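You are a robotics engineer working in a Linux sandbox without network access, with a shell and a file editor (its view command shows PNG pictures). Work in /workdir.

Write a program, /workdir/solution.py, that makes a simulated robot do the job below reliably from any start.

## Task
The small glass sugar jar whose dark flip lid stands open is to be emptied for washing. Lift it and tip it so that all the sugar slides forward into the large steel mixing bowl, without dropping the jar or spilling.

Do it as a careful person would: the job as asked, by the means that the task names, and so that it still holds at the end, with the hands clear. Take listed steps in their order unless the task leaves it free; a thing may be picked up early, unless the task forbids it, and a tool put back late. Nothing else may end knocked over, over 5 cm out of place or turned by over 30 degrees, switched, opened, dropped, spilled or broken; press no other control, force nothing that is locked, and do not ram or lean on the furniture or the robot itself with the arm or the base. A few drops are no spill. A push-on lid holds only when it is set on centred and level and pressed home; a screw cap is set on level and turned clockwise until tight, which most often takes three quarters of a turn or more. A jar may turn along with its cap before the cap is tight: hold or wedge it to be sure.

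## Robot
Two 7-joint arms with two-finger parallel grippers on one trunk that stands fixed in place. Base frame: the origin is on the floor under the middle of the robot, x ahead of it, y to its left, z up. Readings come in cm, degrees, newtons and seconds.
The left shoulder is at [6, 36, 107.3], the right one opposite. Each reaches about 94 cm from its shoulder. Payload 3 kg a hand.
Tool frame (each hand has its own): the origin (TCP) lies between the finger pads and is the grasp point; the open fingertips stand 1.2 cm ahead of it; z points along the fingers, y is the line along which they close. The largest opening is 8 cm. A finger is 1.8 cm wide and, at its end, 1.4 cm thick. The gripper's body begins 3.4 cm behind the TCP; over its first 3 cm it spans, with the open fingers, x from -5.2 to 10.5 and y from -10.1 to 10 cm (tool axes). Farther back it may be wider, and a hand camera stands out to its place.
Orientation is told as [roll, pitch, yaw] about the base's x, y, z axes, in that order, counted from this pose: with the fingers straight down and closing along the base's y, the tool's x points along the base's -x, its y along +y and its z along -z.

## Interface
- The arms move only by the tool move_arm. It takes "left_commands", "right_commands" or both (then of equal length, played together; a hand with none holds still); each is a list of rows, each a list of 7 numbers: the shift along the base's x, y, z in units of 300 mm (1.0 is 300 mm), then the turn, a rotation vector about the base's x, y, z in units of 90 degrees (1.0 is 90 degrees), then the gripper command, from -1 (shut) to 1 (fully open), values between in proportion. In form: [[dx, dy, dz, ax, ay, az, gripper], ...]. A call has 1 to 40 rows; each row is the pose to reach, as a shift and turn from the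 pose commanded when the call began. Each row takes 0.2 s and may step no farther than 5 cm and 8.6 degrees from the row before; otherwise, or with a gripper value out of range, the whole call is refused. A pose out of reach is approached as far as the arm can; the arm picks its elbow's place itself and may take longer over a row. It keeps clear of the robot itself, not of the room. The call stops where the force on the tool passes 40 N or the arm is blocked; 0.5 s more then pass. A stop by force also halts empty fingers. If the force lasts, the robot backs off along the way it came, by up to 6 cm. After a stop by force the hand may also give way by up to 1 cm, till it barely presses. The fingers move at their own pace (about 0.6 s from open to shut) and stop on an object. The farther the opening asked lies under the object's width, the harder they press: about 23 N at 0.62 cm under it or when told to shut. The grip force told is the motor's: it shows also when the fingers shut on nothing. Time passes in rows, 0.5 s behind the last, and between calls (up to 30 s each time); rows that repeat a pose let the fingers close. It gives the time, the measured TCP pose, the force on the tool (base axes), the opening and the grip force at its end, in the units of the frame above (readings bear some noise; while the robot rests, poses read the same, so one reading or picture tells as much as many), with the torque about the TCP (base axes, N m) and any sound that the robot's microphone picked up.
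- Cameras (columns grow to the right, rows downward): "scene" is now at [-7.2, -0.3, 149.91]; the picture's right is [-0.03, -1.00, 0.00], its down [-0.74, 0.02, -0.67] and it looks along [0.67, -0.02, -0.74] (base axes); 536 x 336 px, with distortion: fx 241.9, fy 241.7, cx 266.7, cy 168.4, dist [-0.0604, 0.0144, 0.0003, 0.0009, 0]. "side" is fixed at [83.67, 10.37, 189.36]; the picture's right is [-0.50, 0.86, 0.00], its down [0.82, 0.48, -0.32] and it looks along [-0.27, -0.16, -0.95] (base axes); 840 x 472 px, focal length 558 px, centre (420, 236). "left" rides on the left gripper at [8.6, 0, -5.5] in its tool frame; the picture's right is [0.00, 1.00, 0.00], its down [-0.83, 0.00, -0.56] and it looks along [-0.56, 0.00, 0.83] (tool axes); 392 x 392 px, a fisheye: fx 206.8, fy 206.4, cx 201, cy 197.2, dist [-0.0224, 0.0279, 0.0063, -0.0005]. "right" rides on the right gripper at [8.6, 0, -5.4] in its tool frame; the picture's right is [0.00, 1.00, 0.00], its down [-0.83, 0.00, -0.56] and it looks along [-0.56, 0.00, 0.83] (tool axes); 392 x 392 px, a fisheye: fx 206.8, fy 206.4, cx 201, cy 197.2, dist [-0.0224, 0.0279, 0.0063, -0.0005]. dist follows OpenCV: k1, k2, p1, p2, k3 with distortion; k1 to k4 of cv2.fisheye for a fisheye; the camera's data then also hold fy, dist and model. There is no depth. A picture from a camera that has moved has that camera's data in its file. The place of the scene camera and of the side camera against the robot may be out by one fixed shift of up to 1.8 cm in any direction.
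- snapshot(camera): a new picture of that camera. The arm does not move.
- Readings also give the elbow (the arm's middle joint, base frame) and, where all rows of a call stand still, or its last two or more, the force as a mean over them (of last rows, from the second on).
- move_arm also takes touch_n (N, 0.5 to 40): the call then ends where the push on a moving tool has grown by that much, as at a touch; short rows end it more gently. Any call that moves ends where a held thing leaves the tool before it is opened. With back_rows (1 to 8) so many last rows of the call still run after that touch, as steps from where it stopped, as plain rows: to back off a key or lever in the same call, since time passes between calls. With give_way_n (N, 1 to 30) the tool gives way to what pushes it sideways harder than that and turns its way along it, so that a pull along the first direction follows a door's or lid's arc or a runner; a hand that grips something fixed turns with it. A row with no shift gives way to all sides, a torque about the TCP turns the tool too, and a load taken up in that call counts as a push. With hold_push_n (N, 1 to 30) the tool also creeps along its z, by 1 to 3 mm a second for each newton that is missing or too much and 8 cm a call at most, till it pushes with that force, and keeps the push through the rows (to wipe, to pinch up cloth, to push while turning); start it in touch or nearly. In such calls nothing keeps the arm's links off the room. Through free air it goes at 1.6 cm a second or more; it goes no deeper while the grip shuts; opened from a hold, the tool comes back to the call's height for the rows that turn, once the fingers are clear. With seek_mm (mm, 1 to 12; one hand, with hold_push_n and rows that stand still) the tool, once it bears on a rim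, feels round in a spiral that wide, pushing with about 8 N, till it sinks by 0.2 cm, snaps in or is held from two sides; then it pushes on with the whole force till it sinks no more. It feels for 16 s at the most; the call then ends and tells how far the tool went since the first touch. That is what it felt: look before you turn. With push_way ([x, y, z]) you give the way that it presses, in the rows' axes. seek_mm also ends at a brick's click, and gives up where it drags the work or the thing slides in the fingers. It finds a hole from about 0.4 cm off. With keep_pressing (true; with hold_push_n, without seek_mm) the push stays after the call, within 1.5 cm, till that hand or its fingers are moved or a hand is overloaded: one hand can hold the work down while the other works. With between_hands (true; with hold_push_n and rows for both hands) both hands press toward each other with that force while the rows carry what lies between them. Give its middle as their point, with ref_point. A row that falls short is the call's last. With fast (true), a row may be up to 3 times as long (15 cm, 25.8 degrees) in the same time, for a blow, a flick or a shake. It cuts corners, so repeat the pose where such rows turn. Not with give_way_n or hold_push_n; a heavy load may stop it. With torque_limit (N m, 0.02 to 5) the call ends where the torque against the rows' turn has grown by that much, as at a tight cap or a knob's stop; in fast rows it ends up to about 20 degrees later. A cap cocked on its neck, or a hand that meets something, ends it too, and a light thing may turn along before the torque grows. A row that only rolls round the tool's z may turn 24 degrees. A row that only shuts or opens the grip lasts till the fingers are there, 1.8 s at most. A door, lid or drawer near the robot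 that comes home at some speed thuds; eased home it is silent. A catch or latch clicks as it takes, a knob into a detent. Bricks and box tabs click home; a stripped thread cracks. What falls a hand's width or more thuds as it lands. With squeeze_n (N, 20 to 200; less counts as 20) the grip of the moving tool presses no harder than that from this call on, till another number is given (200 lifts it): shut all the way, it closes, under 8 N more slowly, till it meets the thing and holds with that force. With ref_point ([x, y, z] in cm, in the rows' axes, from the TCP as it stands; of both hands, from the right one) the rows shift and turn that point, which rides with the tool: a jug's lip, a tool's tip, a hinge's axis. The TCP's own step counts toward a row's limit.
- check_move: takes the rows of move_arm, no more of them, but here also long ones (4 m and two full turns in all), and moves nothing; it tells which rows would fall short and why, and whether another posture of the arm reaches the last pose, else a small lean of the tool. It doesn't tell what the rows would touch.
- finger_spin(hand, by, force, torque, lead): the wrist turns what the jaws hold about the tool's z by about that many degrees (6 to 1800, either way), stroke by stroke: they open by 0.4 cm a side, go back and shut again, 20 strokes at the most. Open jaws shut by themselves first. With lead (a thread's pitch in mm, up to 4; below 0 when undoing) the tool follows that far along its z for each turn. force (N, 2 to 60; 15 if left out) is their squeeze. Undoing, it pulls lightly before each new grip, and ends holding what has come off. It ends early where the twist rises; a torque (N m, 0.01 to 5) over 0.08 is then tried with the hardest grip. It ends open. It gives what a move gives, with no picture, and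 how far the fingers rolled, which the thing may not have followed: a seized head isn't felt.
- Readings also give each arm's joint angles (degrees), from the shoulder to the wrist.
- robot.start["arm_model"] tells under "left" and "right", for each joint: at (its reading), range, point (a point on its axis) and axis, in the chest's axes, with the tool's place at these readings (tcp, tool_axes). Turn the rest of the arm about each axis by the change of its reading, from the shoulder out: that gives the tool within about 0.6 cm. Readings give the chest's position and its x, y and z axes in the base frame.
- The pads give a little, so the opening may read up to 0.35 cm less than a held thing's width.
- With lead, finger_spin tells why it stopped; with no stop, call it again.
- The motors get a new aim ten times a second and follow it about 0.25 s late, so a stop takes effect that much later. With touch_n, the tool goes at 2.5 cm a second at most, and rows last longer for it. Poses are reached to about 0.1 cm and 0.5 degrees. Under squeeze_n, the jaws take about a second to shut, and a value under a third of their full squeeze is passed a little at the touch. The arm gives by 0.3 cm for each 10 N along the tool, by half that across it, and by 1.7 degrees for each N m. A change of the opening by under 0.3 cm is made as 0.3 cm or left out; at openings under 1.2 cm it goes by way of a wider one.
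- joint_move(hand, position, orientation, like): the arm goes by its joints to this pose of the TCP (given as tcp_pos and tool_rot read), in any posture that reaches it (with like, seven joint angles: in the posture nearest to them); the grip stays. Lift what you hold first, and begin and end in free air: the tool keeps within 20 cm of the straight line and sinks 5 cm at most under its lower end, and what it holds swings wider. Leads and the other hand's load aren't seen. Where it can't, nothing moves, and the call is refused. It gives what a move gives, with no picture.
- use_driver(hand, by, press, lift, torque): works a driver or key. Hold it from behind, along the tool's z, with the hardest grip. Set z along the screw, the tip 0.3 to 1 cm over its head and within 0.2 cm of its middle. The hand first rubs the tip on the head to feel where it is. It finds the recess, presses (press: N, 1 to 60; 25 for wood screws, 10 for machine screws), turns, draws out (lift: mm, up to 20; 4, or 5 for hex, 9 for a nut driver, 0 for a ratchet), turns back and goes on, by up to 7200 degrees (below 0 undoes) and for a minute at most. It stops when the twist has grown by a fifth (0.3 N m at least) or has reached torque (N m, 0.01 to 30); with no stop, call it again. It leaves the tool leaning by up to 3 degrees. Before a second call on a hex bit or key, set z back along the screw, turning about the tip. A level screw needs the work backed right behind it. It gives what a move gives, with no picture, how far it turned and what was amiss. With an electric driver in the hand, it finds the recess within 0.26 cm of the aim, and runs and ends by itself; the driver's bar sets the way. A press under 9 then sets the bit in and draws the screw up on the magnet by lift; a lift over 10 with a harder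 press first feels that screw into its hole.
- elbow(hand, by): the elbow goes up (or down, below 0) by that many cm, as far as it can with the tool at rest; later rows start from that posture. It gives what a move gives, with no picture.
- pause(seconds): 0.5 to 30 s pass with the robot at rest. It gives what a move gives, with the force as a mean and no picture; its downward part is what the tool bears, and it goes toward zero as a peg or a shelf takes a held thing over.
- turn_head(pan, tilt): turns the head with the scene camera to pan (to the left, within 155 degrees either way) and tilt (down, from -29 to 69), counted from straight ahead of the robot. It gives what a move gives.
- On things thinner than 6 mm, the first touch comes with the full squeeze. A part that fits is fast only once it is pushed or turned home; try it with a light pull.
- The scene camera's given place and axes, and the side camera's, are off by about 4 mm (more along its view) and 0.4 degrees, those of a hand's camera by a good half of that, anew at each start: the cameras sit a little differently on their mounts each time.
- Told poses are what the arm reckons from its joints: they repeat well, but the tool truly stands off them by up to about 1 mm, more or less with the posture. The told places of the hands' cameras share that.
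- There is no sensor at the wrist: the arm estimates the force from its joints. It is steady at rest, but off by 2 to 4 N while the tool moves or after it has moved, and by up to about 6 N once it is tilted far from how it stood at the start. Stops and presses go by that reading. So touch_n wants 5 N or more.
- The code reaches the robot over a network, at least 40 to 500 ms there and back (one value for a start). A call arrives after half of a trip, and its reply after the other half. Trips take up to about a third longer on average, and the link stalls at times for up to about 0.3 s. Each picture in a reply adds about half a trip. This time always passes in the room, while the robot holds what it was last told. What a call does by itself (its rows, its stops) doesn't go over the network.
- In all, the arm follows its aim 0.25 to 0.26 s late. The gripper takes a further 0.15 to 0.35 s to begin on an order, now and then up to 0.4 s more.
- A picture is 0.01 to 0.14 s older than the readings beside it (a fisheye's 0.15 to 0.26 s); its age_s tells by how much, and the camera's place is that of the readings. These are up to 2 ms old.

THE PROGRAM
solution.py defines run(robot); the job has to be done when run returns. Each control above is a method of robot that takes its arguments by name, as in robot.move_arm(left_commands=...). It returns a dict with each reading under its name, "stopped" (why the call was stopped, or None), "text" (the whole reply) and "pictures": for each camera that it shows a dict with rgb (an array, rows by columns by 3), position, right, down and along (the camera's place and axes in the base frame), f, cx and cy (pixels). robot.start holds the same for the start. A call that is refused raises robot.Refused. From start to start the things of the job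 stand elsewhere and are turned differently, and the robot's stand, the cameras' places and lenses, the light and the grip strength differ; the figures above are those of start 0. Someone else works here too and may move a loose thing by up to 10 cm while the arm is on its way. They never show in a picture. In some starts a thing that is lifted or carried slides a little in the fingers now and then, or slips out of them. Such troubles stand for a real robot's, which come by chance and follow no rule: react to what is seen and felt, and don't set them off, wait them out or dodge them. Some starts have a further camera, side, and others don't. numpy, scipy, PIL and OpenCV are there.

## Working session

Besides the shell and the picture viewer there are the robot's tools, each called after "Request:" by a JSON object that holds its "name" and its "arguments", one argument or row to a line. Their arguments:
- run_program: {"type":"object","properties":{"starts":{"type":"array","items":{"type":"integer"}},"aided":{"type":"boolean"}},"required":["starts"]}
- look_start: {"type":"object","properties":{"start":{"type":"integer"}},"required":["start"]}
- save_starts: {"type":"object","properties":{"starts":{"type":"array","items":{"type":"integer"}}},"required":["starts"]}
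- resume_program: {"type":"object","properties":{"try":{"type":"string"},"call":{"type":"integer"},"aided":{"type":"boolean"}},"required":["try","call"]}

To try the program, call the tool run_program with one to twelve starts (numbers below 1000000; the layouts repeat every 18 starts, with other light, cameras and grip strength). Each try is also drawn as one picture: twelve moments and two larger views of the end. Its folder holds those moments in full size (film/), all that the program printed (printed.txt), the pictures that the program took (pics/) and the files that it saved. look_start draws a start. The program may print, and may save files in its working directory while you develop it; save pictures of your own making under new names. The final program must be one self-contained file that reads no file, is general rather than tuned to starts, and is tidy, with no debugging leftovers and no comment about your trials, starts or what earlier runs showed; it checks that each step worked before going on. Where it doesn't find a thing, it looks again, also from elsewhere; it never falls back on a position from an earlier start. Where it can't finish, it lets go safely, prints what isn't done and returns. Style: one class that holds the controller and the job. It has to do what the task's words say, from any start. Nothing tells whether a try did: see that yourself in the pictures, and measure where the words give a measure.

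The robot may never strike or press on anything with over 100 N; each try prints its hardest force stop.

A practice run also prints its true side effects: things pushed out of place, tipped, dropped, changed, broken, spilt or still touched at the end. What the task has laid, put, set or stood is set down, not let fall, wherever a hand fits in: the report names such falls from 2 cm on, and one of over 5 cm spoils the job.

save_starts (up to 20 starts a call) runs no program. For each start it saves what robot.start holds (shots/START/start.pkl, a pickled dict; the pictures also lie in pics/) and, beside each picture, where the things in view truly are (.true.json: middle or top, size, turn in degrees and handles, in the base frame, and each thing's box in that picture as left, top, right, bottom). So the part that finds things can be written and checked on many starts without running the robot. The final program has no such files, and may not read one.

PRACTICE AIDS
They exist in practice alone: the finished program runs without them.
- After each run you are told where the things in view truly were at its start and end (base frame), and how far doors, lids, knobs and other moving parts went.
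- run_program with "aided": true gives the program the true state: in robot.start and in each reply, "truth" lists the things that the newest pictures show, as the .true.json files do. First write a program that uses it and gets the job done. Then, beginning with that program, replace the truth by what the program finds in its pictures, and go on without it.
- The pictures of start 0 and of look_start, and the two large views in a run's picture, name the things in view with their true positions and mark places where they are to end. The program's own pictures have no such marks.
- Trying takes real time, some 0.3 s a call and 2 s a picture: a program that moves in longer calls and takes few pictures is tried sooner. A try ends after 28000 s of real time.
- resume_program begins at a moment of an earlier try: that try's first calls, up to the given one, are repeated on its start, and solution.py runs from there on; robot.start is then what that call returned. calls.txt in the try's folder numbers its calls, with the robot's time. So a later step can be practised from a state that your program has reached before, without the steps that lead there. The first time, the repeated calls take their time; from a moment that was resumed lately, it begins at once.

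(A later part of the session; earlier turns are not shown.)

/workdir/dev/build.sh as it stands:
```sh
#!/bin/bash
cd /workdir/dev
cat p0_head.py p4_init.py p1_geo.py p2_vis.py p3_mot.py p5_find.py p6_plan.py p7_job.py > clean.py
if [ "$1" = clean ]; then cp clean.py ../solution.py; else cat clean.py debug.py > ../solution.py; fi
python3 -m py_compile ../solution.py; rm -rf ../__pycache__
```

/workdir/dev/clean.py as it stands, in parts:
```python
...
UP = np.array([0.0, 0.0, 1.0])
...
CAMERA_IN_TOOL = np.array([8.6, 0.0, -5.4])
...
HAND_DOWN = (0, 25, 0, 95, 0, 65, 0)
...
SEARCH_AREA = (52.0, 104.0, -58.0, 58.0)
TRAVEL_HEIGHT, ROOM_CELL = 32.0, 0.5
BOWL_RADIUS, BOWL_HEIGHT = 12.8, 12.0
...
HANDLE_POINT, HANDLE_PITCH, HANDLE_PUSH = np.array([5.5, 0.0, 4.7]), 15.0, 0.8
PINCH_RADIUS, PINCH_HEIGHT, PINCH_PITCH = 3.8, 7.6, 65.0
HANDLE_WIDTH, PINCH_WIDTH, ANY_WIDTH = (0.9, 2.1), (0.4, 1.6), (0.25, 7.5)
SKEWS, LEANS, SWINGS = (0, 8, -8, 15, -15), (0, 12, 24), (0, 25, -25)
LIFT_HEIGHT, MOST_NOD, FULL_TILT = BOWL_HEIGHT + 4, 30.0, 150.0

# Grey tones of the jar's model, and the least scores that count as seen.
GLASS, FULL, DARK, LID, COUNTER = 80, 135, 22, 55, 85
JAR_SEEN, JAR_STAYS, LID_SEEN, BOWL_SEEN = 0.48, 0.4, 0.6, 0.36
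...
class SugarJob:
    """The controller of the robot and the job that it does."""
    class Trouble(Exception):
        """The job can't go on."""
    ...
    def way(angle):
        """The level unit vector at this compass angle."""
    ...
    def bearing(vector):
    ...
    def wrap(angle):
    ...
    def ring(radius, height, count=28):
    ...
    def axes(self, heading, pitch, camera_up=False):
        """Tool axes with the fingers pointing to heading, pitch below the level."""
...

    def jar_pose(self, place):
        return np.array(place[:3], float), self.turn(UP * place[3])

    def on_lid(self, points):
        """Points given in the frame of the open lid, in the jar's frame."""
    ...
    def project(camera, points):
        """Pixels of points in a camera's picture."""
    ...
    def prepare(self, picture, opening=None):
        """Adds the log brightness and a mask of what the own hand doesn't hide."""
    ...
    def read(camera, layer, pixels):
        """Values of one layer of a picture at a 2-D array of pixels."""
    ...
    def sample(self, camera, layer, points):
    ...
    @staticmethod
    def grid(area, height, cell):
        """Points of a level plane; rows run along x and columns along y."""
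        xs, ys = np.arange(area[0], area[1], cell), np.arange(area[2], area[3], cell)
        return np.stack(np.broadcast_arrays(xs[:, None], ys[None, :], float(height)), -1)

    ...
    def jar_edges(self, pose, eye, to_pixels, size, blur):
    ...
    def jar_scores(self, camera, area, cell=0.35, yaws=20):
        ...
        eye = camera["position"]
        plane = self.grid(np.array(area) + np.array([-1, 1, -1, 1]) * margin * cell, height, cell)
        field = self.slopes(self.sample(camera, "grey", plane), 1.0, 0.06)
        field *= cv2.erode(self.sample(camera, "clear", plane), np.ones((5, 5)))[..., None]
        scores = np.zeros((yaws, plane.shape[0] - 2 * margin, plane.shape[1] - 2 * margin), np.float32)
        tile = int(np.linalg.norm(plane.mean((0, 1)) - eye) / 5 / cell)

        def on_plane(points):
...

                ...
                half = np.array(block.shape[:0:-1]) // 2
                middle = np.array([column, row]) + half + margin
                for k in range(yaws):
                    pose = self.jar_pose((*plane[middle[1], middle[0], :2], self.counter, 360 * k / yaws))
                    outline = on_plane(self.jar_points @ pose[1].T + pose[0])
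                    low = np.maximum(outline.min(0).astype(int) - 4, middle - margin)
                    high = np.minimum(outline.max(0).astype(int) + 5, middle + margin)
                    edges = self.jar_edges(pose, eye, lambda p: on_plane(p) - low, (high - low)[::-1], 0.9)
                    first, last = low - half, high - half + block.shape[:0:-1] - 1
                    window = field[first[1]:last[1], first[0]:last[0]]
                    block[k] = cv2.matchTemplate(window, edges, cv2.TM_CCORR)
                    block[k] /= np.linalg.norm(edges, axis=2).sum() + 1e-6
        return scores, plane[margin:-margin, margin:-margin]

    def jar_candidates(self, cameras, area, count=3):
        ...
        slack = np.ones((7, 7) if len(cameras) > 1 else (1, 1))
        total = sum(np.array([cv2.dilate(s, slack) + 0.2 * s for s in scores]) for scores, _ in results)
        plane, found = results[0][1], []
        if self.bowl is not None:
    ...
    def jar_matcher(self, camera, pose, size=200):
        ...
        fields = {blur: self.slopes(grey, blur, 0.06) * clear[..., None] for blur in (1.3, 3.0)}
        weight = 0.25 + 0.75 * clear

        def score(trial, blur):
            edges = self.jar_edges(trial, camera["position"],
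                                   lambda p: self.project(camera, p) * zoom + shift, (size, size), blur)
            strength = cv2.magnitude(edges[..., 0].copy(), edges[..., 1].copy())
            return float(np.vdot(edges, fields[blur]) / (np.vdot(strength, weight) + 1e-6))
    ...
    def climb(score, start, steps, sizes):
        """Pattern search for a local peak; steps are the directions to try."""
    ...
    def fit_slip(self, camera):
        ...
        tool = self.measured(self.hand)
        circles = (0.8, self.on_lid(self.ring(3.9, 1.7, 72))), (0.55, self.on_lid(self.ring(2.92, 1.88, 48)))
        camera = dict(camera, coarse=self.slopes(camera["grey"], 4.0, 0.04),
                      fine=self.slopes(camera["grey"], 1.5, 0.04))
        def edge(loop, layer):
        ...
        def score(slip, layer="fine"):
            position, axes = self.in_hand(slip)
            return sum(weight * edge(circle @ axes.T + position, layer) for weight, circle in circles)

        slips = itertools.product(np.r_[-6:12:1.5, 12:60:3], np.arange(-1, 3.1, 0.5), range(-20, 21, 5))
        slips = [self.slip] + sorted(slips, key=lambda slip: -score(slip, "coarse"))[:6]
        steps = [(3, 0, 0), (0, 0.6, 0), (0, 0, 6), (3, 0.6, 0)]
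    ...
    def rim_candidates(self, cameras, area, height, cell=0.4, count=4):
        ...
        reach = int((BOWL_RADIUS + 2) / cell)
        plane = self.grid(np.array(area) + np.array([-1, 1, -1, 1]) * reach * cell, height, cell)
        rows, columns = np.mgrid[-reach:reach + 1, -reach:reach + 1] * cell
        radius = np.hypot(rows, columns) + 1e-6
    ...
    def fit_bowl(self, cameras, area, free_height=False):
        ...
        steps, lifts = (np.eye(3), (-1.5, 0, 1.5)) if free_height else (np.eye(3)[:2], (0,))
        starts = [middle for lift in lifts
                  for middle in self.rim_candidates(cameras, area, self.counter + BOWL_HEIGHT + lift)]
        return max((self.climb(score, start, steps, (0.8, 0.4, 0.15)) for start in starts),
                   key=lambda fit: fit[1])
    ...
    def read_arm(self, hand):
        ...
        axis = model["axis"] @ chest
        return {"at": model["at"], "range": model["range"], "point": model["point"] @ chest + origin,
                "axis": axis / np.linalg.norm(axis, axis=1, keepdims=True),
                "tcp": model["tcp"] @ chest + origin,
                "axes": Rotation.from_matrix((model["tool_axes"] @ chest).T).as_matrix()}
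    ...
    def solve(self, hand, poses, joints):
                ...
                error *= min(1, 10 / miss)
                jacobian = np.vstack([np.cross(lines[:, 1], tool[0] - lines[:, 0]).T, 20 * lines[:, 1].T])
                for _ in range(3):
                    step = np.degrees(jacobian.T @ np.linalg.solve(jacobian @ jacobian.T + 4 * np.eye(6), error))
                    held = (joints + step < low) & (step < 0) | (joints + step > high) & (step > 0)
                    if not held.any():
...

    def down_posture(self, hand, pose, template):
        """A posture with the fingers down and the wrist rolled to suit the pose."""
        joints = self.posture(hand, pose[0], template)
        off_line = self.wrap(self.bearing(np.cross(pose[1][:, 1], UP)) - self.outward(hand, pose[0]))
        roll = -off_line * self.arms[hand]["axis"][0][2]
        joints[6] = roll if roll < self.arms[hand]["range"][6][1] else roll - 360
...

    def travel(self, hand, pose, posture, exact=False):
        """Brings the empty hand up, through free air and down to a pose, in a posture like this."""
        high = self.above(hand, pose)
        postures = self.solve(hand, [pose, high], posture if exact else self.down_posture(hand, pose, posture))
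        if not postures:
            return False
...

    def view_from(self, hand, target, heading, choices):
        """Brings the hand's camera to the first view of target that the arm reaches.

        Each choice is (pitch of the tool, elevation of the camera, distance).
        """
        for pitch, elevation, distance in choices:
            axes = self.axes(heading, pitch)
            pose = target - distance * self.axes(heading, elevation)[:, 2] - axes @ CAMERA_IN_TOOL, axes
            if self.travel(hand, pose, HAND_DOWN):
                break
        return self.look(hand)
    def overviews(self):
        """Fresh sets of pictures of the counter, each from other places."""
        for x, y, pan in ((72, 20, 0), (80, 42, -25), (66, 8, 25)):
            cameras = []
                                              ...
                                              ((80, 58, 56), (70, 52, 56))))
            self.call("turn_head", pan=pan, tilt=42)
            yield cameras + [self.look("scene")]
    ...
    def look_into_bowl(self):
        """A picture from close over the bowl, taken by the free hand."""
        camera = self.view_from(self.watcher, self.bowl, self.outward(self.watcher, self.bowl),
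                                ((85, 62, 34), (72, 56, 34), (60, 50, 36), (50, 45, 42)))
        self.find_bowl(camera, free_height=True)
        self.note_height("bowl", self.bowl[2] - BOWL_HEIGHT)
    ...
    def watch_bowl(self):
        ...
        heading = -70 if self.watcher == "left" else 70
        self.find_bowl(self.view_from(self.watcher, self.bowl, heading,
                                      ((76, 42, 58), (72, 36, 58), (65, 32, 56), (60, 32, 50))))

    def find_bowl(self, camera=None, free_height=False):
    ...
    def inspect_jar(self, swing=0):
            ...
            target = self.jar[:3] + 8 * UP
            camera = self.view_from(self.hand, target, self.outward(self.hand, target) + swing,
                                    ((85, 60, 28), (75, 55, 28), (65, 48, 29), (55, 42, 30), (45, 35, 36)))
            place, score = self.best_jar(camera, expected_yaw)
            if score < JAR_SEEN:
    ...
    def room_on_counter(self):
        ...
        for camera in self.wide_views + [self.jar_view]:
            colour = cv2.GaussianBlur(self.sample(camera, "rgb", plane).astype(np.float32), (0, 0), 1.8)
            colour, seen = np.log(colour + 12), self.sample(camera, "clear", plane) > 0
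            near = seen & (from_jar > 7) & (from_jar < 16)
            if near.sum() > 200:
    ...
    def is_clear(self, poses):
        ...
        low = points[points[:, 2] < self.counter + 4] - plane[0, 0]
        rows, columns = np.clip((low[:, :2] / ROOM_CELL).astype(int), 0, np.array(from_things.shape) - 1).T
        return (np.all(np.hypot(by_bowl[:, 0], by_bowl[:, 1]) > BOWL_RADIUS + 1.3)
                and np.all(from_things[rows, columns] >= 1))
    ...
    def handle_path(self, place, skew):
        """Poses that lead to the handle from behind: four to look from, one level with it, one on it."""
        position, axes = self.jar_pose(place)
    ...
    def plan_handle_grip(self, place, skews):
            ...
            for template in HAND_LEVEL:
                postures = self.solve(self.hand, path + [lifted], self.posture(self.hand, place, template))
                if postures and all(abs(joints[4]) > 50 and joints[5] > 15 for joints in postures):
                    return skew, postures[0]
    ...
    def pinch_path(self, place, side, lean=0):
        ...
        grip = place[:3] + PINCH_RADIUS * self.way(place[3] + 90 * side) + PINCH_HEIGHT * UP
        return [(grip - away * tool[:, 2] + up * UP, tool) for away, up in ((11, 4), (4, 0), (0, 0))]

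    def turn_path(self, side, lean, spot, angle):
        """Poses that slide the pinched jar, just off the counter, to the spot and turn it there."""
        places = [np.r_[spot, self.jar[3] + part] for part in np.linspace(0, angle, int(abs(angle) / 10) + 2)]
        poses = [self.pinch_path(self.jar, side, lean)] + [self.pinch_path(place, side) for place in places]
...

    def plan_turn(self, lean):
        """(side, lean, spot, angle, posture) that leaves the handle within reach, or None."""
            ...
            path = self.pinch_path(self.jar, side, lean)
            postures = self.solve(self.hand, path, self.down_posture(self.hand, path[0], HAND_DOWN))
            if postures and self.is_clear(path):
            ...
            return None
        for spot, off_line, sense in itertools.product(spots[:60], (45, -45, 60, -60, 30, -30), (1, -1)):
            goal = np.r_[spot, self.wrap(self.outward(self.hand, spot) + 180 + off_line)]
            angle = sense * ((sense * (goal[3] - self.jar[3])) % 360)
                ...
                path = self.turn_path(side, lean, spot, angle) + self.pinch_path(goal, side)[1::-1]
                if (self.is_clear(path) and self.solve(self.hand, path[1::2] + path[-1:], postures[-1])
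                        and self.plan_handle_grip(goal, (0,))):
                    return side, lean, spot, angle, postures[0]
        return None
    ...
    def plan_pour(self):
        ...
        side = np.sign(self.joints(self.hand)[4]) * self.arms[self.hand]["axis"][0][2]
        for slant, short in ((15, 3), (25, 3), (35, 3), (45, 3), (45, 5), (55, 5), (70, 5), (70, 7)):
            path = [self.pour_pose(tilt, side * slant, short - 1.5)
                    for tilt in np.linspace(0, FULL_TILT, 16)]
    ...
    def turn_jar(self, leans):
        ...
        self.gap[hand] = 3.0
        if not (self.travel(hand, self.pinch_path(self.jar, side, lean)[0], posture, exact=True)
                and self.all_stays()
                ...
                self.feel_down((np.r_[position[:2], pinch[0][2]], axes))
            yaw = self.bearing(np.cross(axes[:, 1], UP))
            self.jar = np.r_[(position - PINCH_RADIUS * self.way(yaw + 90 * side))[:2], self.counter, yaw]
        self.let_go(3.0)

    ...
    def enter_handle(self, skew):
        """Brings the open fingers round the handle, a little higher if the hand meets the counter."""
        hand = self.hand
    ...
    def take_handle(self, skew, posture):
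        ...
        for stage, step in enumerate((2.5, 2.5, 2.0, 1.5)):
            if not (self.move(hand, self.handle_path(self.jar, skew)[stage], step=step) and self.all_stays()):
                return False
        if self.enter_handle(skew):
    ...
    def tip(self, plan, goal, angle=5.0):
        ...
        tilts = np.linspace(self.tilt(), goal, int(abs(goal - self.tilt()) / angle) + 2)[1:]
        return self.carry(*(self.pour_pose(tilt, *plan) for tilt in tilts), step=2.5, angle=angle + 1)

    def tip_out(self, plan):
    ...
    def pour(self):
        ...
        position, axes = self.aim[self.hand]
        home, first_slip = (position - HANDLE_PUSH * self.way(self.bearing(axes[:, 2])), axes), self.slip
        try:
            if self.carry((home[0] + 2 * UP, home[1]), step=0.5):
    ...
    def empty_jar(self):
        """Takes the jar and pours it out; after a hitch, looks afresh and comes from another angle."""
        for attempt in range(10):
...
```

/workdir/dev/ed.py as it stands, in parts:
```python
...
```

```bash
cd /workdir/dev; cp clean.py /tmp/before_tidy.py; python3 - <<'E'
from ed import *
V='p2_vis.py'
sub(V,'''        plane = self.grid(np.array(area) + np.array([-1, 1, -1, 1]) * margin * cell, height, cell)
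''','''        plane = self.grid(area, height, cell, margin)
''')
sub(V,'''        plane = self.grid(np.array(area) + np.array([-1, 1, -1, 1]) * reach * cell, height, cell)
''','''        plane = self.grid(area, height, cell, reach)
''')
sub(V,'''    def grid(area, height, cell):
        """Points of a level plane; rows run along x and columns along y."""
''','''    def grid(area, height, cell, margin=0):
        """Points of a level plane, with a margin of cells; rows run along x, columns along y."""
        area = np.array(area) + np.array([-1, 1, -1, 1]) * margin * cell
''')
sub(V,'''        scores = np.zeros((yaws, plane.shape[0] - 2 * margin, plane.shape[1] - 2 * margin), np.float32)
''','''        inner = plane[margin:-margin, margin:-margin]
        scores = np.zeros((yaws, *inner.shape[:2]), np.float32)
''')
sub(V,'        return scores, plane[margin:-margin, margin:-margin]','        return scores, inner')
sub(V,'''                    pose = self.jar_pose((*plane[middle[1], middle[0], :2], self.counter, 360 * k / yaws))
''','''                    pose = self.jar_pose((*spot, self.counter, 360 * k / yaws))
''')
sub(V,'''                middle = np.array([column, row]) + half + margin
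''','''                middle = np.array([column, row]) + half + margin
                spot = plane[middle[1], middle[0], :2]
''')
sub(V,'''                    edges = self.jar_edges(pose, eye, lambda p: on_plane(p) - low, (high - low)[::-1], 0.9)
''','''                    edges = self.jar_edges(pose, eye, lambda p: on_plane(p) - low,
                                           (high - low)[::-1], 0.9)
''')
sub(V,'''        total = sum(np.array([cv2.dilate(s, slack) + 0.2 * s for s in scores]) for scores, _ in results)
''','''        total = sum(np.array([cv2.dilate(layer, slack) + 0.2 * layer for layer in scores])
                    for scores, _ in results)
''')
sub(V,'''            edges = self.jar_edges(trial, camera["position"],
                                   lambda p: self.project(camera, p) * zoom + shift, (size, size), blur)
''','''            edges = self.jar_edges(trial, camera["position"], to_pixels, (size, size), blur)
''')
sub(V,'''        weight = 0.25 + 0.75 * clear

''','''        weight = 0.25 + 0.75 * clear

        def to_pixels(points):
            return self.project(camera, points) * zoom + shift

''')
sub(V,'''        circles = (0.8, self.on_lid(self.ring(3.9, 1.7, 72))), (0.55, self.on_lid(self.ring(2.92, 1.88, 48)))
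''','''        circles = ((0.8, self.on_lid(self.ring(3.9, 1.7, 72))),
                   (0.55, self.on_lid(self.ring(2.92, 1.88, 48))))
''')
sub(V,'''            return sum(weight * edge(circle @ axes.T + position, layer) for weight, circle in circles)
''','''            return sum(weight * edge(loop @ axes.T + position, layer) for weight, loop in circles)
''')
sub(V,'''        slips = itertools.product(np.r_[-6:12:1.5, 12:60:3], np.arange(-1, 3.1, 0.5), range(-20, 21, 5))
''','''        nods, slides, swings = np.r_[-6:12:1.5, 12:60:3], np.arange(-1, 3.1, 0.5), range(-20, 21, 5)
        slips = itertools.product(nods, slides, swings)
''')
sub(V,'''        starts = [middle for lift in lifts
                  for middle in self.rim_candidates(cameras, area, self.counter + BOWL_HEIGHT + lift)]
''','''        height = self.counter + BOWL_HEIGHT
        starts = [middle for lift in lifts
                  for middle in self.rim_candidates(cameras, area, height + lift)]
''')
M='p3_mot.py'
sub(M,'''        return {"at": model["at"], "range": model["range"], "point": model["point"] @ chest + origin,
''','''        return {"at": model["at"], "range": model["range"],
                "point": model["point"] @ chest + origin,
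''')
sub(M,'''                jacobian = np.vstack([np.cross(lines[:, 1], tool[0] - lines[:, 0]).T, 20 * lines[:, 1].T])
                for _ in range(3):
                    step = np.degrees(jacobian.T @ np.linalg.solve(jacobian @ jacobian.T + 4 * np.eye(6), error))
''','''                points, spins = lines[:, 0], lines[:, 1]
                jacobian = np.vstack([np.cross(spins, tool[0] - points).T, 20 * spins.T])
                for _ in range(3):
                    damped = jacobian @ jacobian.T + 4 * np.eye(6)
                    step = np.degrees(jacobian.T @ np.linalg.solve(damped, error))
''')
sub(M,'''        off_line = self.wrap(self.bearing(np.cross(pose[1][:, 1], UP)) - self.outward(hand, pose[0]))
''','''        off_line = self.wrap(self.heading(pose[1]) - self.outward(hand, pose[0]))
''')
sub(M,'''        postures = self.solve(hand, [pose, high], posture if exact else self.down_posture(hand, pose, posture))
''','''        postures = self.solve(hand, [pose, high], posture)
''')
sub(M,'def travel(self, hand, pose, posture, exact=False):','def travel(self, hand, pose, posture):')
sub(M,'''    def down_posture(self, hand, pose, template):''','''    def down_posture(self, hand, pose):''')
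sub(M,'''        joints = self.posture(hand, pose[0], template)
''','''        joints = self.posture(hand, pose[0], HAND_DOWN)
''')
sub('p1_geo.py','''    def jar_pose(self, place):''','''    def heading(self, axes):
        """The compass angle of a tool that points down or forward with its camera below."""
        return self.bearing(np.cross(axes[:, 1], UP))

    def jar_pose(self, place):''')
F='p5_find.py'
sub(F,'''            pose = target - distance * self.axes(heading, elevation)[:, 2] - axes @ CAMERA_IN_TOOL, axes
            if self.travel(hand, pose, HAND_DOWN):
''','''            eye = target - distance * self.axes(heading, elevation)[:, 2]
            pose = eye - axes @ CAMERA_IN_TOOL, axes
            if self.travel(hand, pose, self.down_posture(hand, pose)):
''')
sub(F,'''            camera = self.view_from(self.hand, target, self.outward(self.hand, target) + swing,
                                    ((85, 60, 28), (75, 55, 28), (65, 48, 29), (55, 42, 30), (45, 35, 36)))
''','''            heading = self.outward(self.hand, target) + swing
            camera = self.view_from(self.hand, target, heading, JAR_VIEWS)
''')
sub(F,'''        """Brings the hand's camera to the first view of target that the arm reaches.

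        Each choice is (pitch of the tool, elevation of the camera, distance).
        """
        for pitch, elevation, distance in choices:''','''        """A picture by the hand's camera, from the first of these views that the arm reaches."""
        for pitch, elevation, distance in views:''')
sub(F,'def view_from(self, hand, target, heading, choices):','def view_from(self, hand, target, heading, views):')
between(F,'        for x, y, pan in ((72, 20, 0)','            self.call("turn_head"','''        for x, y, pan in ((72, 28, 0), (80, 50, -25), (66, 16, 25)):
            cameras = [self.view_from(hand, np.array([x, side * y, self.counter]), 0.0, WIDE_VIEWS)
                       for hand, side in (("right", -1), ("left", 1))]
''')
between(F,'        camera = self.view_from(self.watcher, self.bowl, self.outward(','        self.find_bowl(camera, free','''        heading = self.outward(self.watcher, self.bowl)
        camera = self.view_from(self.watcher, self.bowl, heading, BOWL_VIEWS)
''')
sub(F,'''        self.find_bowl(self.view_from(self.watcher, self.bowl, heading,
                                      ((76, 42, 58), (72, 36, 58), (65, 32, 56), (60, 32, 50))))
''','''        self.find_bowl(self.view_from(self.watcher, self.bowl, heading, WATCH_VIEWS))
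''')
sub(F,'''            colour = cv2.GaussianBlur(self.sample(camera, "rgb", plane).astype(np.float32), (0, 0), 1.8)
            colour, seen = np.log(colour + 12), self.sample(camera, "clear", plane) > 0
''','''            colour = self.sample(camera, "rgb", plane).astype(np.float32)
            colour = np.log(cv2.GaussianBlur(colour, (0, 0), 1.8) + 12)
            seen = self.sample(camera, "clear", plane) > 0
''')
sub('p0_head.py','''
# Grey tones''','''
# Views for a hand's camera, best first: (pitch of the tool, elevation of the camera, distance).
WIDE_VIEWS = ((80, 58, 56), (70, 52, 56))
JAR_VIEWS = ((85, 60, 28), (75, 55, 28), (65, 48, 29), (55, 42, 30), (45, 35, 36))
BOWL_VIEWS = ((85, 62, 34), (72, 56, 34), (60, 50, 36), (50, 45, 42))
WATCH_VIEWS = ((76, 42, 58), (72, 36, 58), (65, 32, 56), (60, 32, 50))

# Grey tones''')
P='p6_plan.py'
sub(P,'''        rows, columns = np.clip((low[:, :2] / ROOM_CELL).astype(int), 0, np.array(from_things.shape) - 1).T
''','''        cells = (low[:, :2] / ROOM_CELL).astype(int)
        rows, columns = np.clip(cells, 0, np.array(from_things.shape) - 1).T
''')
sub(P,'"""Poses that lead to the handle from behind: four to look from, one level with it, one on it."""','"""Poses that lead to the handle: four to look from, one just behind it, one on it."""')
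sub(P,'''                postures = self.solve(self.hand, path + [lifted], self.posture(self.hand, place, template))
''','''                start = self.posture(self.hand, place, template)
                postures = self.solve(self.hand, path + [lifted], start)
''')
sub(P,'''        return [(grip - away * tool[:, 2] + up * UP, tool) for away, up in ((11, 4), (4, 0), (0, 0))]
''','''        return [(grip - away * tool[:, 2] + up * UP, tool)
                for away, up in ((11, 4), (4, 0), (0, 0))]
''')
between(P,'        places = [np.r_[spot, self.jar[3] + part]','    def plan_turn(','''        yaws = self.jar[3] + np.linspace(0, angle, int(abs(angle) / 10) + 2)
        poses = [self.pinch_path(self.jar, side, lean)[-1]]
        poses += [self.pinch_path(np.r_[spot, yaw], side)[-1] for yaw in yaws]
        return [(position + 0.8 * UP, axes) for position, axes in poses]

''')
sub(P,'self.down_posture(self.hand, path[0], HAND_DOWN)','self.down_posture(self.hand, path[0])')
sub(P,'''        for spot, off_line, sense in itertools.product(spots[:60], (45, -45, 60, -60, 30, -30), (1, -1)):
''','''        off_lines = (45, -45, 60, -60, 30, -30)
        for spot, off_line, sense in itertools.product(spots[:60], off_lines, (1, -1)):
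''')
sub(P,'''                if (self.is_clear(path) and self.solve(self.hand, path[1::2] + path[-1:], postures[-1])
''','''                if (self.is_clear(path)
                        and self.solve(self.hand, path[1::2] + path[-1:], postures[-1])
''')
sub(P,'''        for slant, short in ((15, 3), (25, 3), (35, 3), (45, 3), (45, 5), (55, 5), (70, 5), (70, 7)):
''','''        for slant, short in POURS:
''')
sub('p0_head.py','''LIFT_HEIGHT, MOST_NOD, FULL_TILT = BOWL_HEIGHT + 4, 30.0, 150.0
''','''
# The pour. Its choices, best first, are (slant, short) as pour_pose takes them.
LIFT_HEIGHT, MOST_NOD, FULL_TILT = BOWL_HEIGHT + 4, 30.0, 150.0
POURS = ((15, 3), (25, 3), (35, 3), (45, 3), (45, 5), (55, 5), (70, 5), (70, 7))
''')
sub('p0_head.py','''SKEWS, LEANS, SWINGS =''','''
# Angles to choose from: of the way to the handle, of the pinch, of the look at the jar.
SKEWS, LEANS, SWINGS =''')
s=open(P).read().rstrip('\n')+'\n\n'; open(P,'w').write(s)
K='p7_job.py'
sub(K,', posture, exact=True)',', posture)',0)
sub(K,'''            yaw = self.bearing(np.cross(axes[:, 1], UP))
            self.jar = np.r_[(position - PINCH_RADIUS * self.way(yaw + 90 * side))[:2], self.counter, yaw]
''','''            middle = position - PINCH_RADIUS * self.way(self.heading(axes) + 90 * side)
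            self.jar = np.r_[middle[:2], self.counter, self.heading(axes)]
''')
sub(K,'"""Brings the open fingers round the handle, a little higher if the hand meets the counter."""','"""Brings the open fingers round the handle, higher if the hand meets the counter."""')
sub(K,'''            if not (self.move(hand, self.handle_path(self.jar, skew)[stage], step=step) and self.all_stays()):
''','''            pose = self.handle_path(self.jar, skew)[stage]
            if not (self.move(hand, pose, step=step) and self.all_stays()):
''')
sub(K,'''        return self.carry(*(self.pour_pose(tilt, *plan) for tilt in tilts), step=2.5, angle=angle + 1)
''','''        poses = [self.pour_pose(tilt, *plan) for tilt in tilts]
        return self.carry(*poses, step=2.5, angle=angle + 1)
''')
sub(K,'''        home, first_slip = (position - HANDLE_PUSH * self.way(self.bearing(axes[:, 2])), axes), self.slip
''','''        home = position - HANDLE_PUSH * self.way(self.bearing(axes[:, 2])), axes
        first_slip = self.slip
''')
sub(K,'"""Takes the jar and pours it out; after a hitch, looks afresh and comes from another angle."""','"""Takes the jar and pours it out; after a hitch, looks afresh and tries another angle."""')
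E
./build.sh clean; awk 'length>100{print FILENAME":"FNR": "length}' p*.py; cat -s clean.py | diff - clean.py; sed -n 1,62p clean.py; cat p7_job.py
```

```text
55a56
> 
872a874
> 
1074a1077
> 
"""Empties the glass sugar jar into the steel mixing bowl.

Lengths are in cm and angles in degrees, in the base frame. A pose is a pair
(position, axes). The jar's place is (x, y, z, yaw): the middle of its foot and
the way its handle points. The bowl's place is the middle of its rim.
"""
import itertools

import cv2
import numpy as np
from scipy.spatial.transform import Rotation

UP = np.array([0.0, 0.0, 1.0])

# The robot. Postures are rough joint angles from which the arm's solver starts.
TOOL_DOWN = np.diag([-1.0, 1.0, -1.0])
CAMERA_IN_TOOL = np.array([8.6, 0.0, -5.4])
CAMERA_LEAN = 34.0
JOINT_MARGIN, LEAST_ELBOW_BEND = 7.0, 36.0
HAND_DOWN = (0, 25, 0, 95, 0, 65, 0)
HAND_LEVEL = ((5, 30, -15, 110, 120, 60, 35), (-5, 30, 15, 110, -120, 60, -35),
              (35, 45, -50, 110, 150, 70, 25), (-35, 45, 50, 110, -150, 70, -25))

# The things.
COUNTER_GUESS = 80.0
SEARCH_AREA = (52.0, 104.0, -58.0, 58.0)
TRAVEL_HEIGHT, ROOM_CELL = 32.0, 0.5
BOWL_RADIUS, BOWL_HEIGHT = 12.8, 12.0
FOOT_RADIUS, COLLAR_RADIUS, MOUTH_RADIUS, MOUTH_HEIGHT = 3.6, 4.1, 3.45, 7.75
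LID_MIDDLE, LID_ANGLE = np.array([3.78, 0.0, 13.0]), 85.0

# The grips, in the jar's own frame. The handle is held by its inner bar with the
# fingertips against the glass, so that the jar can't pivot between the pads.
HANDLE_POINT, HANDLE_PITCH, HANDLE_PUSH = np.array([5.5, 0.0, 4.7]), 15.0, 0.8
PINCH_RADIUS, PINCH_HEIGHT, PINCH_PITCH = 3.8, 7.6, 65.0
HANDLE_WIDTH, PINCH_WIDTH, ANY_WIDTH = (0.9, 2.1), (0.4, 1.6), (0.25, 7.5)

# Angles to choose from: of the way to the handle, of the pinch, of the look at the jar.
SKEWS, LEANS, SWINGS = (0, 8, -8, 15, -15), (0, 12, 24), (0, 25, -25)

# The pour. Its choices, best first, are (slant, short) as pour_pose takes them.
LIFT_HEIGHT, MOST_NOD, FULL_TILT = BOWL_HEIGHT + 4, 30.0, 150.0
POURS = ((15, 3), (25, 3), (35, 3), (45, 3), (45, 5), (55, 5), (70, 5), (70, 7))

# Views for a hand's camera, best first: (pitch of the tool, elevation of the camera, distance).
WIDE_VIEWS = ((80, 58, 56), (70, 52, 56))
JAR_VIEWS = ((85, 60, 28), (75, 55, 28), (65, 48, 29), (55, 42, 30), (45, 35, 36))
BOWL_VIEWS = ((85, 62, 34), (72, 56, 34), (60, 50, 36), (50, 45, 42))
WATCH_VIEWS = ((76, 42, 58), (72, 36, 58), (65, 32, 56), (60, 32, 50))

# Grey tones of the jar's model, and the least scores that count as seen.
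GLASS, FULL, DARK, LID, COUNTER = 80, 135, 22, 55, 85
JAR_SEEN, JAR_STAYS, LID_SEEN, BOWL_SEEN = 0.48, 0.4, 0.6, 0.36
SUGAR_WHITENESS, SUGAR_GRAIN = 0.25, 1.3


class SugarJob:
    """The controller of the robot and the job that it does."""

    class Trouble(Exception):
        """The job can't go on."""


    # --------------------------------------------------------------------- job

    def gripping(self, width):
        return width[0] < self.opening(self.hand) < width[1]

    def feel_down(self, pose):
        """Lowers the held jar to a little under this pose, or till the counter bears it."""
        for _ in range(2):
            self.move(self.hand, (pose[0] - 0.8 * UP, pose[1]), step=0.3, touch_n=7)
            if self.aim[self.hand][0][2] < pose[0][2] + 0.4:
                return

    def let_go(self, gap):
        """Opens the fingers and draws them straight back off the jar."""
        self.set_gap(self.hand, gap)
        position, axes = self.aim[self.hand]
        self.move(self.hand, (position - 8 * axes[:, 2], axes), step=1.5)

    def turn_jar(self, leans):
        """Pinches the collar and turns the jar till its handle can be taken."""
        hand, plan = self.hand, next(filter(None, map(self.plan_turn, leans)), None)
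        if plan is None:
            raise self.Trouble("neither the handle nor the collar of the jar can be reached")
        side, lean, spot, angle, posture = plan
        self.gap[hand] = 3.0
        if not (self.travel(hand, self.pinch_path(self.jar, side, lean)[0], posture)
                and self.all_stays()
                and self.move(hand, self.pinch_path(self.jar, side, lean)[1]) and self.all_stays()):
            return
        _, near, pinch = self.pinch_path(self.jar, side, lean)
        if self.move(hand, near) and self.move(hand, pinch, step=0.6, touch_n=8):
            self.set_gap(hand, 0.0)
        if self.gripping(PINCH_WIDTH):
            lift, shift, *turn = self.turn_path(side, lean, spot, angle)
            if self.move(hand, lift, step=0.4) and self.move(hand, shift, step=1.5, angle=3.0):
                self.move(hand, *turn)
            position, axes = self.aim[hand]
            if self.gripping(PINCH_WIDTH):
                self.feel_down((np.r_[position[:2], pinch[0][2]], axes))
            middle = position - PINCH_RADIUS * self.way(self.heading(axes) + 90 * side)
            self.jar = np.r_[middle[:2], self.counter, self.heading(axes)]
        self.let_go(3.0)

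    def holds_jar(self):
        """Measures how the jar sits in the fingers and tells whether it is held well."""
        if not self.gripping(ANY_WIDTH):
            return False
        slip, score = self.fit_slip(self.look(self.hand))
        if score < LID_SEEN:
            return False
        self.slip = slip
        return self.gripping(HANDLE_WIDTH) and slip[0] < MOST_NOD

    def enter_handle(self, skew):
        """Brings the open fingers round the handle, higher if the hand meets the counter."""
        hand = self.hand
        entry, (grip, axes) = self.handle_path(self.jar, skew)[-2:]
        back = self.way(self.jar[3] + skew)
        if not self.move(hand, entry, (grip + 1.2 * back, axes), step=0.45, touch_n=8):
            self.move(hand, self.shifted(hand, 0.7 * UP))
            grip[2] = self.aim[hand][0][2]
            if (grip[2] > self.counter + HANDLE_POINT[2] + 1.6
                    or not self.move(hand, (grip + 1.2 * back, axes), step=0.5, touch_n=10)):
                return False
        self.set_gap(hand, 2.3)
        if not self.move(hand, (grip - HANDLE_PUSH * back, axes), step=0.3, touch_n=7):
            self.move(hand, self.shifted(hand, 0.15 * back))
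        return True

    def take_handle(self, skew, posture):
        """Takes the jar by its handle and tells whether it is in the fingers."""
        hand = self.hand
        self.gap[hand] = 4.5
        if not self.travel(hand, self.handle_path(self.jar, skew)[0], posture):
            return False
        for stage, step in enumerate((2.5, 2.5, 2.0, 1.5)):
            pose = self.handle_path(self.jar, skew)[stage]
            if not (self.move(hand, pose, step=step) and self.all_stays()):
                return False
        if self.enter_handle(skew):
            self.set_gap(hand, 0.0)
            self.slip = np.array([0.0, 0.0, -skew])
            if self.holds_jar():
                return True
        self.let_go(4.5)
        return False

    def carry(self, *poses, step=1.8, angle=4.0):
        """Moves the held jar and tells whether it got there, still well held."""
        arrived = self.move(self.hand, *poses, step=step, angle=angle)
        return self.holds_jar() and arrived

    def tilt(self):
        """How far the held jar is tipped."""
        axes = self.aim[self.hand][1] @ self.in_hand(self.slip)[1]
        return np.degrees(np.arccos(np.clip(axes[2, 2], -1, 1)))

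    def tip(self, plan, goal, angle=5.0):
        """Tips the held jar over the bowl, from the tilt that it has to the goal."""
        tilts = np.linspace(self.tilt(), goal, int(abs(goal - self.tilt()) / angle) + 2)[1:]
        poses = [self.pour_pose(tilt, *plan) for tilt in tilts]
        return self.carry(*poses, step=2.5, angle=angle + 1)

    def tip_out(self, plan):
        """Tips the jar on slowly and waits till the sugar has run out."""
        held = self.tip(plan, 80, angle=3.0) and self.tip(plan, FULL_TILT, angle=2.5)
        if held and self.tilt() < FULL_TILT - 4:
            self.tip(plan, FULL_TILT, angle=2.5)
        self.call("pause", seconds=2.0)
        self.emptied = self.tilt() > FULL_TILT - 20

    def empty_over_bowl(self):
        """Brings the held jar over the bowl, wherever that stands, empties it and rights it."""
        for _ in range(4):
            self.find_bowl()
            plan = self.plan_pour()
            if plan is None:
                raise self.Trouble("the bowl is out of reach")
            if not self.carry(self.pour_pose(0, *plan)):
                return
            if self.find_bowl() > 1.5:
                continue
            try:
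                if not self.tip(plan, 40):
                    return
                if self.find_bowl() < 2:
                    self.tip_out(plan)
                    return
            finally:
                self.tip(plan, 0)

    def put_back(self, home, first_slip):
        """Stands the jar where it was taken from, toe first if it nods, and lets go of it."""
        hand = self.hand
        position, axes = self.off_bowl(home)
        if self.aim[hand][0][2] > position[2] + 6 and self.gripping(ANY_WIDTH):
            self.carry((position + LIFT_HEIGHT * UP, axes))
        if self.gripping(ANY_WIDTH):
            nod, sag = np.maximum(self.slip - first_slip, 0)[:2]
            jar_axes = self.turn(UP * self.bearing(-axes[:, 2]))
            toe = np.array([-FOOT_RADIUS, 0, 0]) - HANDLE_POINT
            arc = [(position + jar_axes @ (toe - self.turn([0, -part, 0]) @ (toe - sag * UP)), axes)
                   for part in np.linspace(nod, 0, 5)]
            if self.aim[hand][0][2] > arc[0][0][2] + 1.5:
                self.move(hand, (arc[0][0] + 1.5 * UP, axes), step=1.5, angle=4.0)
            self.move(hand, *arc, step=0.4, touch_n=12)
            if self.gripping(ANY_WIDTH):
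                self.feel_down(arc[-1])
        self.let_go(4.5)

    def pour(self):
        """Lifts the held jar, empties it into the bowl and puts it back."""
        position, axes = self.aim[self.hand]
        home = position - HANDLE_PUSH * self.way(self.bearing(axes[:, 2])), axes
        first_slip = self.slip
        try:
            if self.carry((home[0] + 2 * UP, home[1]), step=0.5):
                self.find_bowl()
                if self.carry((self.off_bowl(home)[0] + LIFT_HEIGHT * UP, home[1]), step=1.5):
                    self.empty_over_bowl()
        finally:
            self.put_back(home, first_slip)

    def empty_jar(self):
        """Takes the jar and pours it out; after a hitch, looks afresh and tries another angle."""
        for attempt in range(10):
            self.find_bowl()
            self.room = self.room_on_counter()
            plan = self.plan_handle_grip(self.jar, np.roll(SKEWS, -(attempt // 2)))
            if plan is None:
                self.turn_jar(np.roll(LEANS, -(attempt // 2)))
            elif self.take_handle(*plan):
                self.pour()
            self.inspect_jar(SWINGS[attempt % len(SWINGS)])
            if self.emptied:
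                return
        raise self.Trouble("the jar could not be taken and emptied")

    def work(self):
        start = self.robot.start["pictures"]
        cameras = [self.prepare(start[hand], self.opening(hand)) for hand in ("right", "left")]
        self.survey([cameras + [self.prepare(start["scene"])]])
        if self.jar[1] > self.bowl[1]:
            self.hand, self.watcher = "left", "right"
        bare_grain = self.graininess(self.look_into_bowl())
        self.watch_bowl()
        self.inspect_jar()
        self.empty_jar()
        if self.whiteness(self.jar_view) > SUGAR_WHITENESS:
            self.emptied = False
            self.empty_jar()
        if self.whiteness(self.jar_view) > SUGAR_WHITENESS:
            raise self.Trouble("some sugar is still to be seen in the jar")
        if self.graininess(self.look_into_bowl()) < SUGAR_GRAIN * bare_grain:
            raise self.Trouble("the jar is empty, but no sugar is to be seen in the bowl")

    def run(self):
        try:
            self.work()
            print("Done: the sugar is in the bowl and the empty jar stands on the counter.")
        except (self.Trouble, self.robot.Refused) as reason:
            print("Not done:", reason)


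def run(robot):
    SugarJob(robot).run()
```

```bash
cd /workdir/dev; python3 - <<'E'
from ed import *
import glob
s=open('p7_job.py').read().lstrip('\n'); open('p7_job.py','w').write(s)
sub('p0_head.py','''    class Trouble(Exception):
        """The job can't go on."""

''','')
for f in ('p5_find.py','p7_job.py'): sub(f,'self.Trouble','RuntimeError',0)
E
./build.sh clean; cat -s clean.py | diff - clean.py; grep -n "Trouble\|^class\| class " clean.py; cat > t_sv.py <<'E'
import pickle,json,types,glob,numpy as np,time
from clean import *
np.set_printoptions(precision=1,suppress=True)
for k in range(18):
    st=pickle.load(open(f'/workdir/shots/{k}/start.pkl','rb')); J=SugarJob(types.SimpleNamespace(start=st)); P=st['pictures']
    T={}
    for f in glob.glob(f'/workdir/shots/{k}/**/*.true.json',recursive=True):
        d=json.load(open(f)); d=d if isinstance(d,list) else d.get('things',d.get('truth'))
        T.update({t['name']:t for t in d})
    t=time.process_time(); J.survey([[J.prepare(P[h],8.0) for h in('right','left')]+[J.prepare(P['scene'])]])
    j=T['glass sugar jar']; tj=np.r_[np.array(j['centre'])-1.65*J.way(j['yaw'])-4.5*UP,j['yaw']]; e=J.jar-tj; e[3]=J.wrap(e[3])
    print(k,e,J.bowl-T['steel mixing bowl']['centre']-6*UP,'%.1fs'%(time.process_time()-t))
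E
python3 t_sv.py
```

```text
55a56
> 
1071a1073
> 
57:class SugarJob:
0 [-0.3 -0.5 -0.5 -4. ] [-0.2 -0.1 -0.7] 5.7s
1 [-0.4 -0.5  0.6  0. ] [ 0.1 -0.1  0.4] 5.8s
2 [ 0.8 -0.6 -0.2 -1. ] [ 0.4 -0.  -0.4] 6.1s
3 [-0.3 -0.4 -0.1  1. ] [ 0.1 -0.  -0.3] 6.4s
4 [ 0.2 -1.   0.  -1. ] [ 0.  -0.2 -0.2] 6.3s
5 [ 0.3 -0.5  0.3  1. ] [ 0.4 -0.4  0.1] 6.1s
6 [-0.2 -0.7  0.4 -1. ] [-0.2 -0.4  0.2] 6.2s
7 [ 1.2  0.3 -0.2  0. ] [ 0.6  0.2 -0.4] 5.9s
8 [ 0.2 -0.3  0.1 -1. ] [ 0.2  0.2 -0.1] 5.8s
9 [ 2.3 -3.6 -1.9 -5. ] [ 1.1  1.2 -2.1] 5.7s
10 [-0.1 -0.9  0.3  0. ] [-0.1 -0.4  0.1] 5.9s
11 [ 0.9 -1.8 -1.3 -3. ] [ 0.2  1.  -1.5] 5.8s
12 [ 0.2 -0.5  0.   1. ] [-0.2  0.3 -0.2] 6.0s
13 [-0.1 -0.5 -0.2 -1. ] [-0.2 -0.1 -0.5] 6.8s
14 [-0.2 -0.1  0.4  2. ] [-0.3 -0.1  0.2] 7.2s
15 [ 0.6 -0.3 -0.2  0. ] [ 0.2  0.  -0.5] 6.1s
16 [-0.5  0.   0.9 -1. ] [-0.7 -0.2  0.7] 7.0s
17 [-0.3 -0.1  0.5 -2. ] [-0.4 -0.1  0.3] 5.7s
```

```bash
cd /workdir/dev; cat > t_sv2.py <<'E'
import pickle,json,types,glob,numpy as np,time
from clean import *
np.set_printoptions(precision=2,suppress=True,linewidth=200); R=[]
for k in range(18):
    st=pickle.load(open(f'/workdir/shots/{k}/start.pkl','rb')); J=SugarJob(types.SimpleNamespace(start=st)); P=st['pictures']
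    C=[J.prepare(P[h],8.0) for h in('right','left')]+[J.prepare(P['scene'])]
    def score(m): return np.mean([J.rim_score(c,m) for c in C])
    row=[]
    for lift in (-1.5,0,1.5):
        p,s=max((J.climb(score,m,np.eye(3),(0.8,.4,.15)) for m in J.rim_candidates(C,SEARCH_AREA,92+lift)),key=lambda f:f[1])
        row+=[p[2]-92,s]
        if k in(9,11): print('   ',p,[round(J.rim_score(c,p),2) for c in C])
    print(k,np.array(row)); R.append(row)
R=np.array(R); print(R.mean(0),R.std(0))
E
python3 t_sv2.py
```

```text
0 [-0.45  0.52 -0.3   0.52 -0.5   0.52]
1 [-1.5   0.16  0.55  0.55  0.9   0.46]
2 [-1.1   0.3  -0.15  0.54 -0.1   0.54]
3 [-1.5   0.31 -0.15  0.51 -0.05  0.51]
4 [-1.35  0.38  0.    0.57  1.5   0.28]
5 [-1.5   0.27  0.15  0.45  0.3   0.46]
6 [-1.5   0.3   0.4   0.6   0.55  0.59]
7 [-1.2   0.41  0.    0.69 -0.2   0.69]
8 [-1.65  0.37  0.    0.64  0.05  0.64]
    [78.15 14.15 90.1 ] [0.77, 0.04, 0.78]
    [77.2  12.4  91.85] [0.79, 0.83, -0.04]
    [77.2 12.4 91.9] [0.78, 0.85, -0.04]
9 [-1.9   0.53 -0.15  0.53 -0.1   0.53]
10 [-1.2   0.29  0.15  0.72  0.3   0.74]
    [73.6  15.35 90.65] [0.76, 0.0, 0.74]
    [73.05 14.15 92.  ] [0.86, 0.74, -0.16]
    [73.2  14.25 91.9 ] [0.84, 0.76, -0.16]
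11 [-1.35  0.5   0.    0.48 -0.1   0.48]
12 [-1.5   0.31  0.    0.63  1.65  0.31]
13 [-1.1   0.16 -0.25  0.43 -0.25  0.43]
14 [-1.5   0.3   0.4   0.62  0.4   0.62]
15 [-1.65  0.35 -0.15  0.58 -0.25  0.58]
16 [-1.5   0.32  0.    0.54  0.95  0.57]
17 [-1.35  0.42  0.5   0.54  0.7   0.53]
[-1.38  0.35  0.06  0.56  0.32  0.53] [0.3  0.1  0.25 0.08 0.6  0.11]
```

```bash
cd /workdir/dev; cat > t_sv3.py <<'E'
import pickle,json,types,glob,numpy as np,time
from clean import *
np.set_printoptions(precision=2,suppress=True,linewidth=200); R=[]
for k in range(18):
    st=pickle.load(open(f'/workdir/shots/{k}/start.pkl','rb')); J=SugarJob(types.SimpleNamespace(start=st)); P=st['pictures']
    C=[J.prepare(P[h],8.0) for h in('right','left')]+[J.prepare(P['scene'])]
    row=[]
    for guess in (80,77.5,82.5):
        J.counter=guess
        p,s=J.fit_bowl(C,SEARCH_AREA); q,s2=J.fit_bowl(C[:2],J.around(p,5),True); row+=[q[2]-92,max(J.rim_score(c,q) for c in C)]
    print(k,np.array(row),[round(J.rim_score(c,q),2) for c in C]); R.append(row)
R=np.array(R); print(R.mean(0),R.std(0))
E
python3 t_sv3.py
```

```text
0 [-0.4   0.85 -1.15  0.2  -0.35  0.84] [0.84, 0.76, -0.04]
1 [-0.1   0.8  -4.    0.23 -0.2   0.8 ] [0.8, 0.75, -0.11]
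2 [-0.25  0.79 -0.2   0.84 -0.    0.77] [0.72, 0.77, 0.05]
3 [-0.3   0.81 -0.45  0.8  -0.2   0.83] [0.83, 0.79, -0.09]
4 [0.   0.82 0.05 0.81 0.2  0.81] [0.77, 0.81, 0.09]
5 [-0.1   0.72 -1.    0.69  0.1   0.7 ] [0.1, 0.7, 0.26]
6 [ 0.    0.8  -0.1   0.8   0.2   0.79] [0.79, 0.79, 0.17]
7 [-0.3   0.82 -0.45  0.83 -0.1   0.78] [0.75, 0.78, 0.54]
8 [-0.15  0.92 -0.05  0.93 -0.2   0.92] [0.92, 0.91, 0.07]
9 [ 0.    0.86 -0.05  0.82  2.5   0.24] [0.09, 0.23, 0.24]
10 [ 0.4   0.86 -2.65  0.25  0.5   0.85] [0.75, 0.85, 0.57]
11 [0.   0.85 0.2  0.84 0.2  0.84] [0.84, 0.74, -0.21]
12 [-0.4   0.92 -0.35  0.93 -0.2   0.93] [0.78, 0.93, 0.19]
13 [-0.25  0.76 -0.35  0.2  -0.2   0.78] [0.78, 0.66, -0.15]
14 [ 0.3   0.88 -1.8   0.21  0.2   0.88] [0.88, 0.85, 0.13]
15 [0.05 0.81 0.2  0.81 0.2  0.81] [0.81, 0.72, 0.1]
16 [ 0.    0.89 -4.    0.26  0.85  0.67] [0.52, 0.67, 0.39]
17 [0.55 0.85 0.35 0.87 0.7  0.83] [0.83, 0.74, 0.03]
[-0.05  0.83 -0.88  0.63  0.23  0.78] [0.26 0.05 1.33 0.29 0.64 0.15]
```

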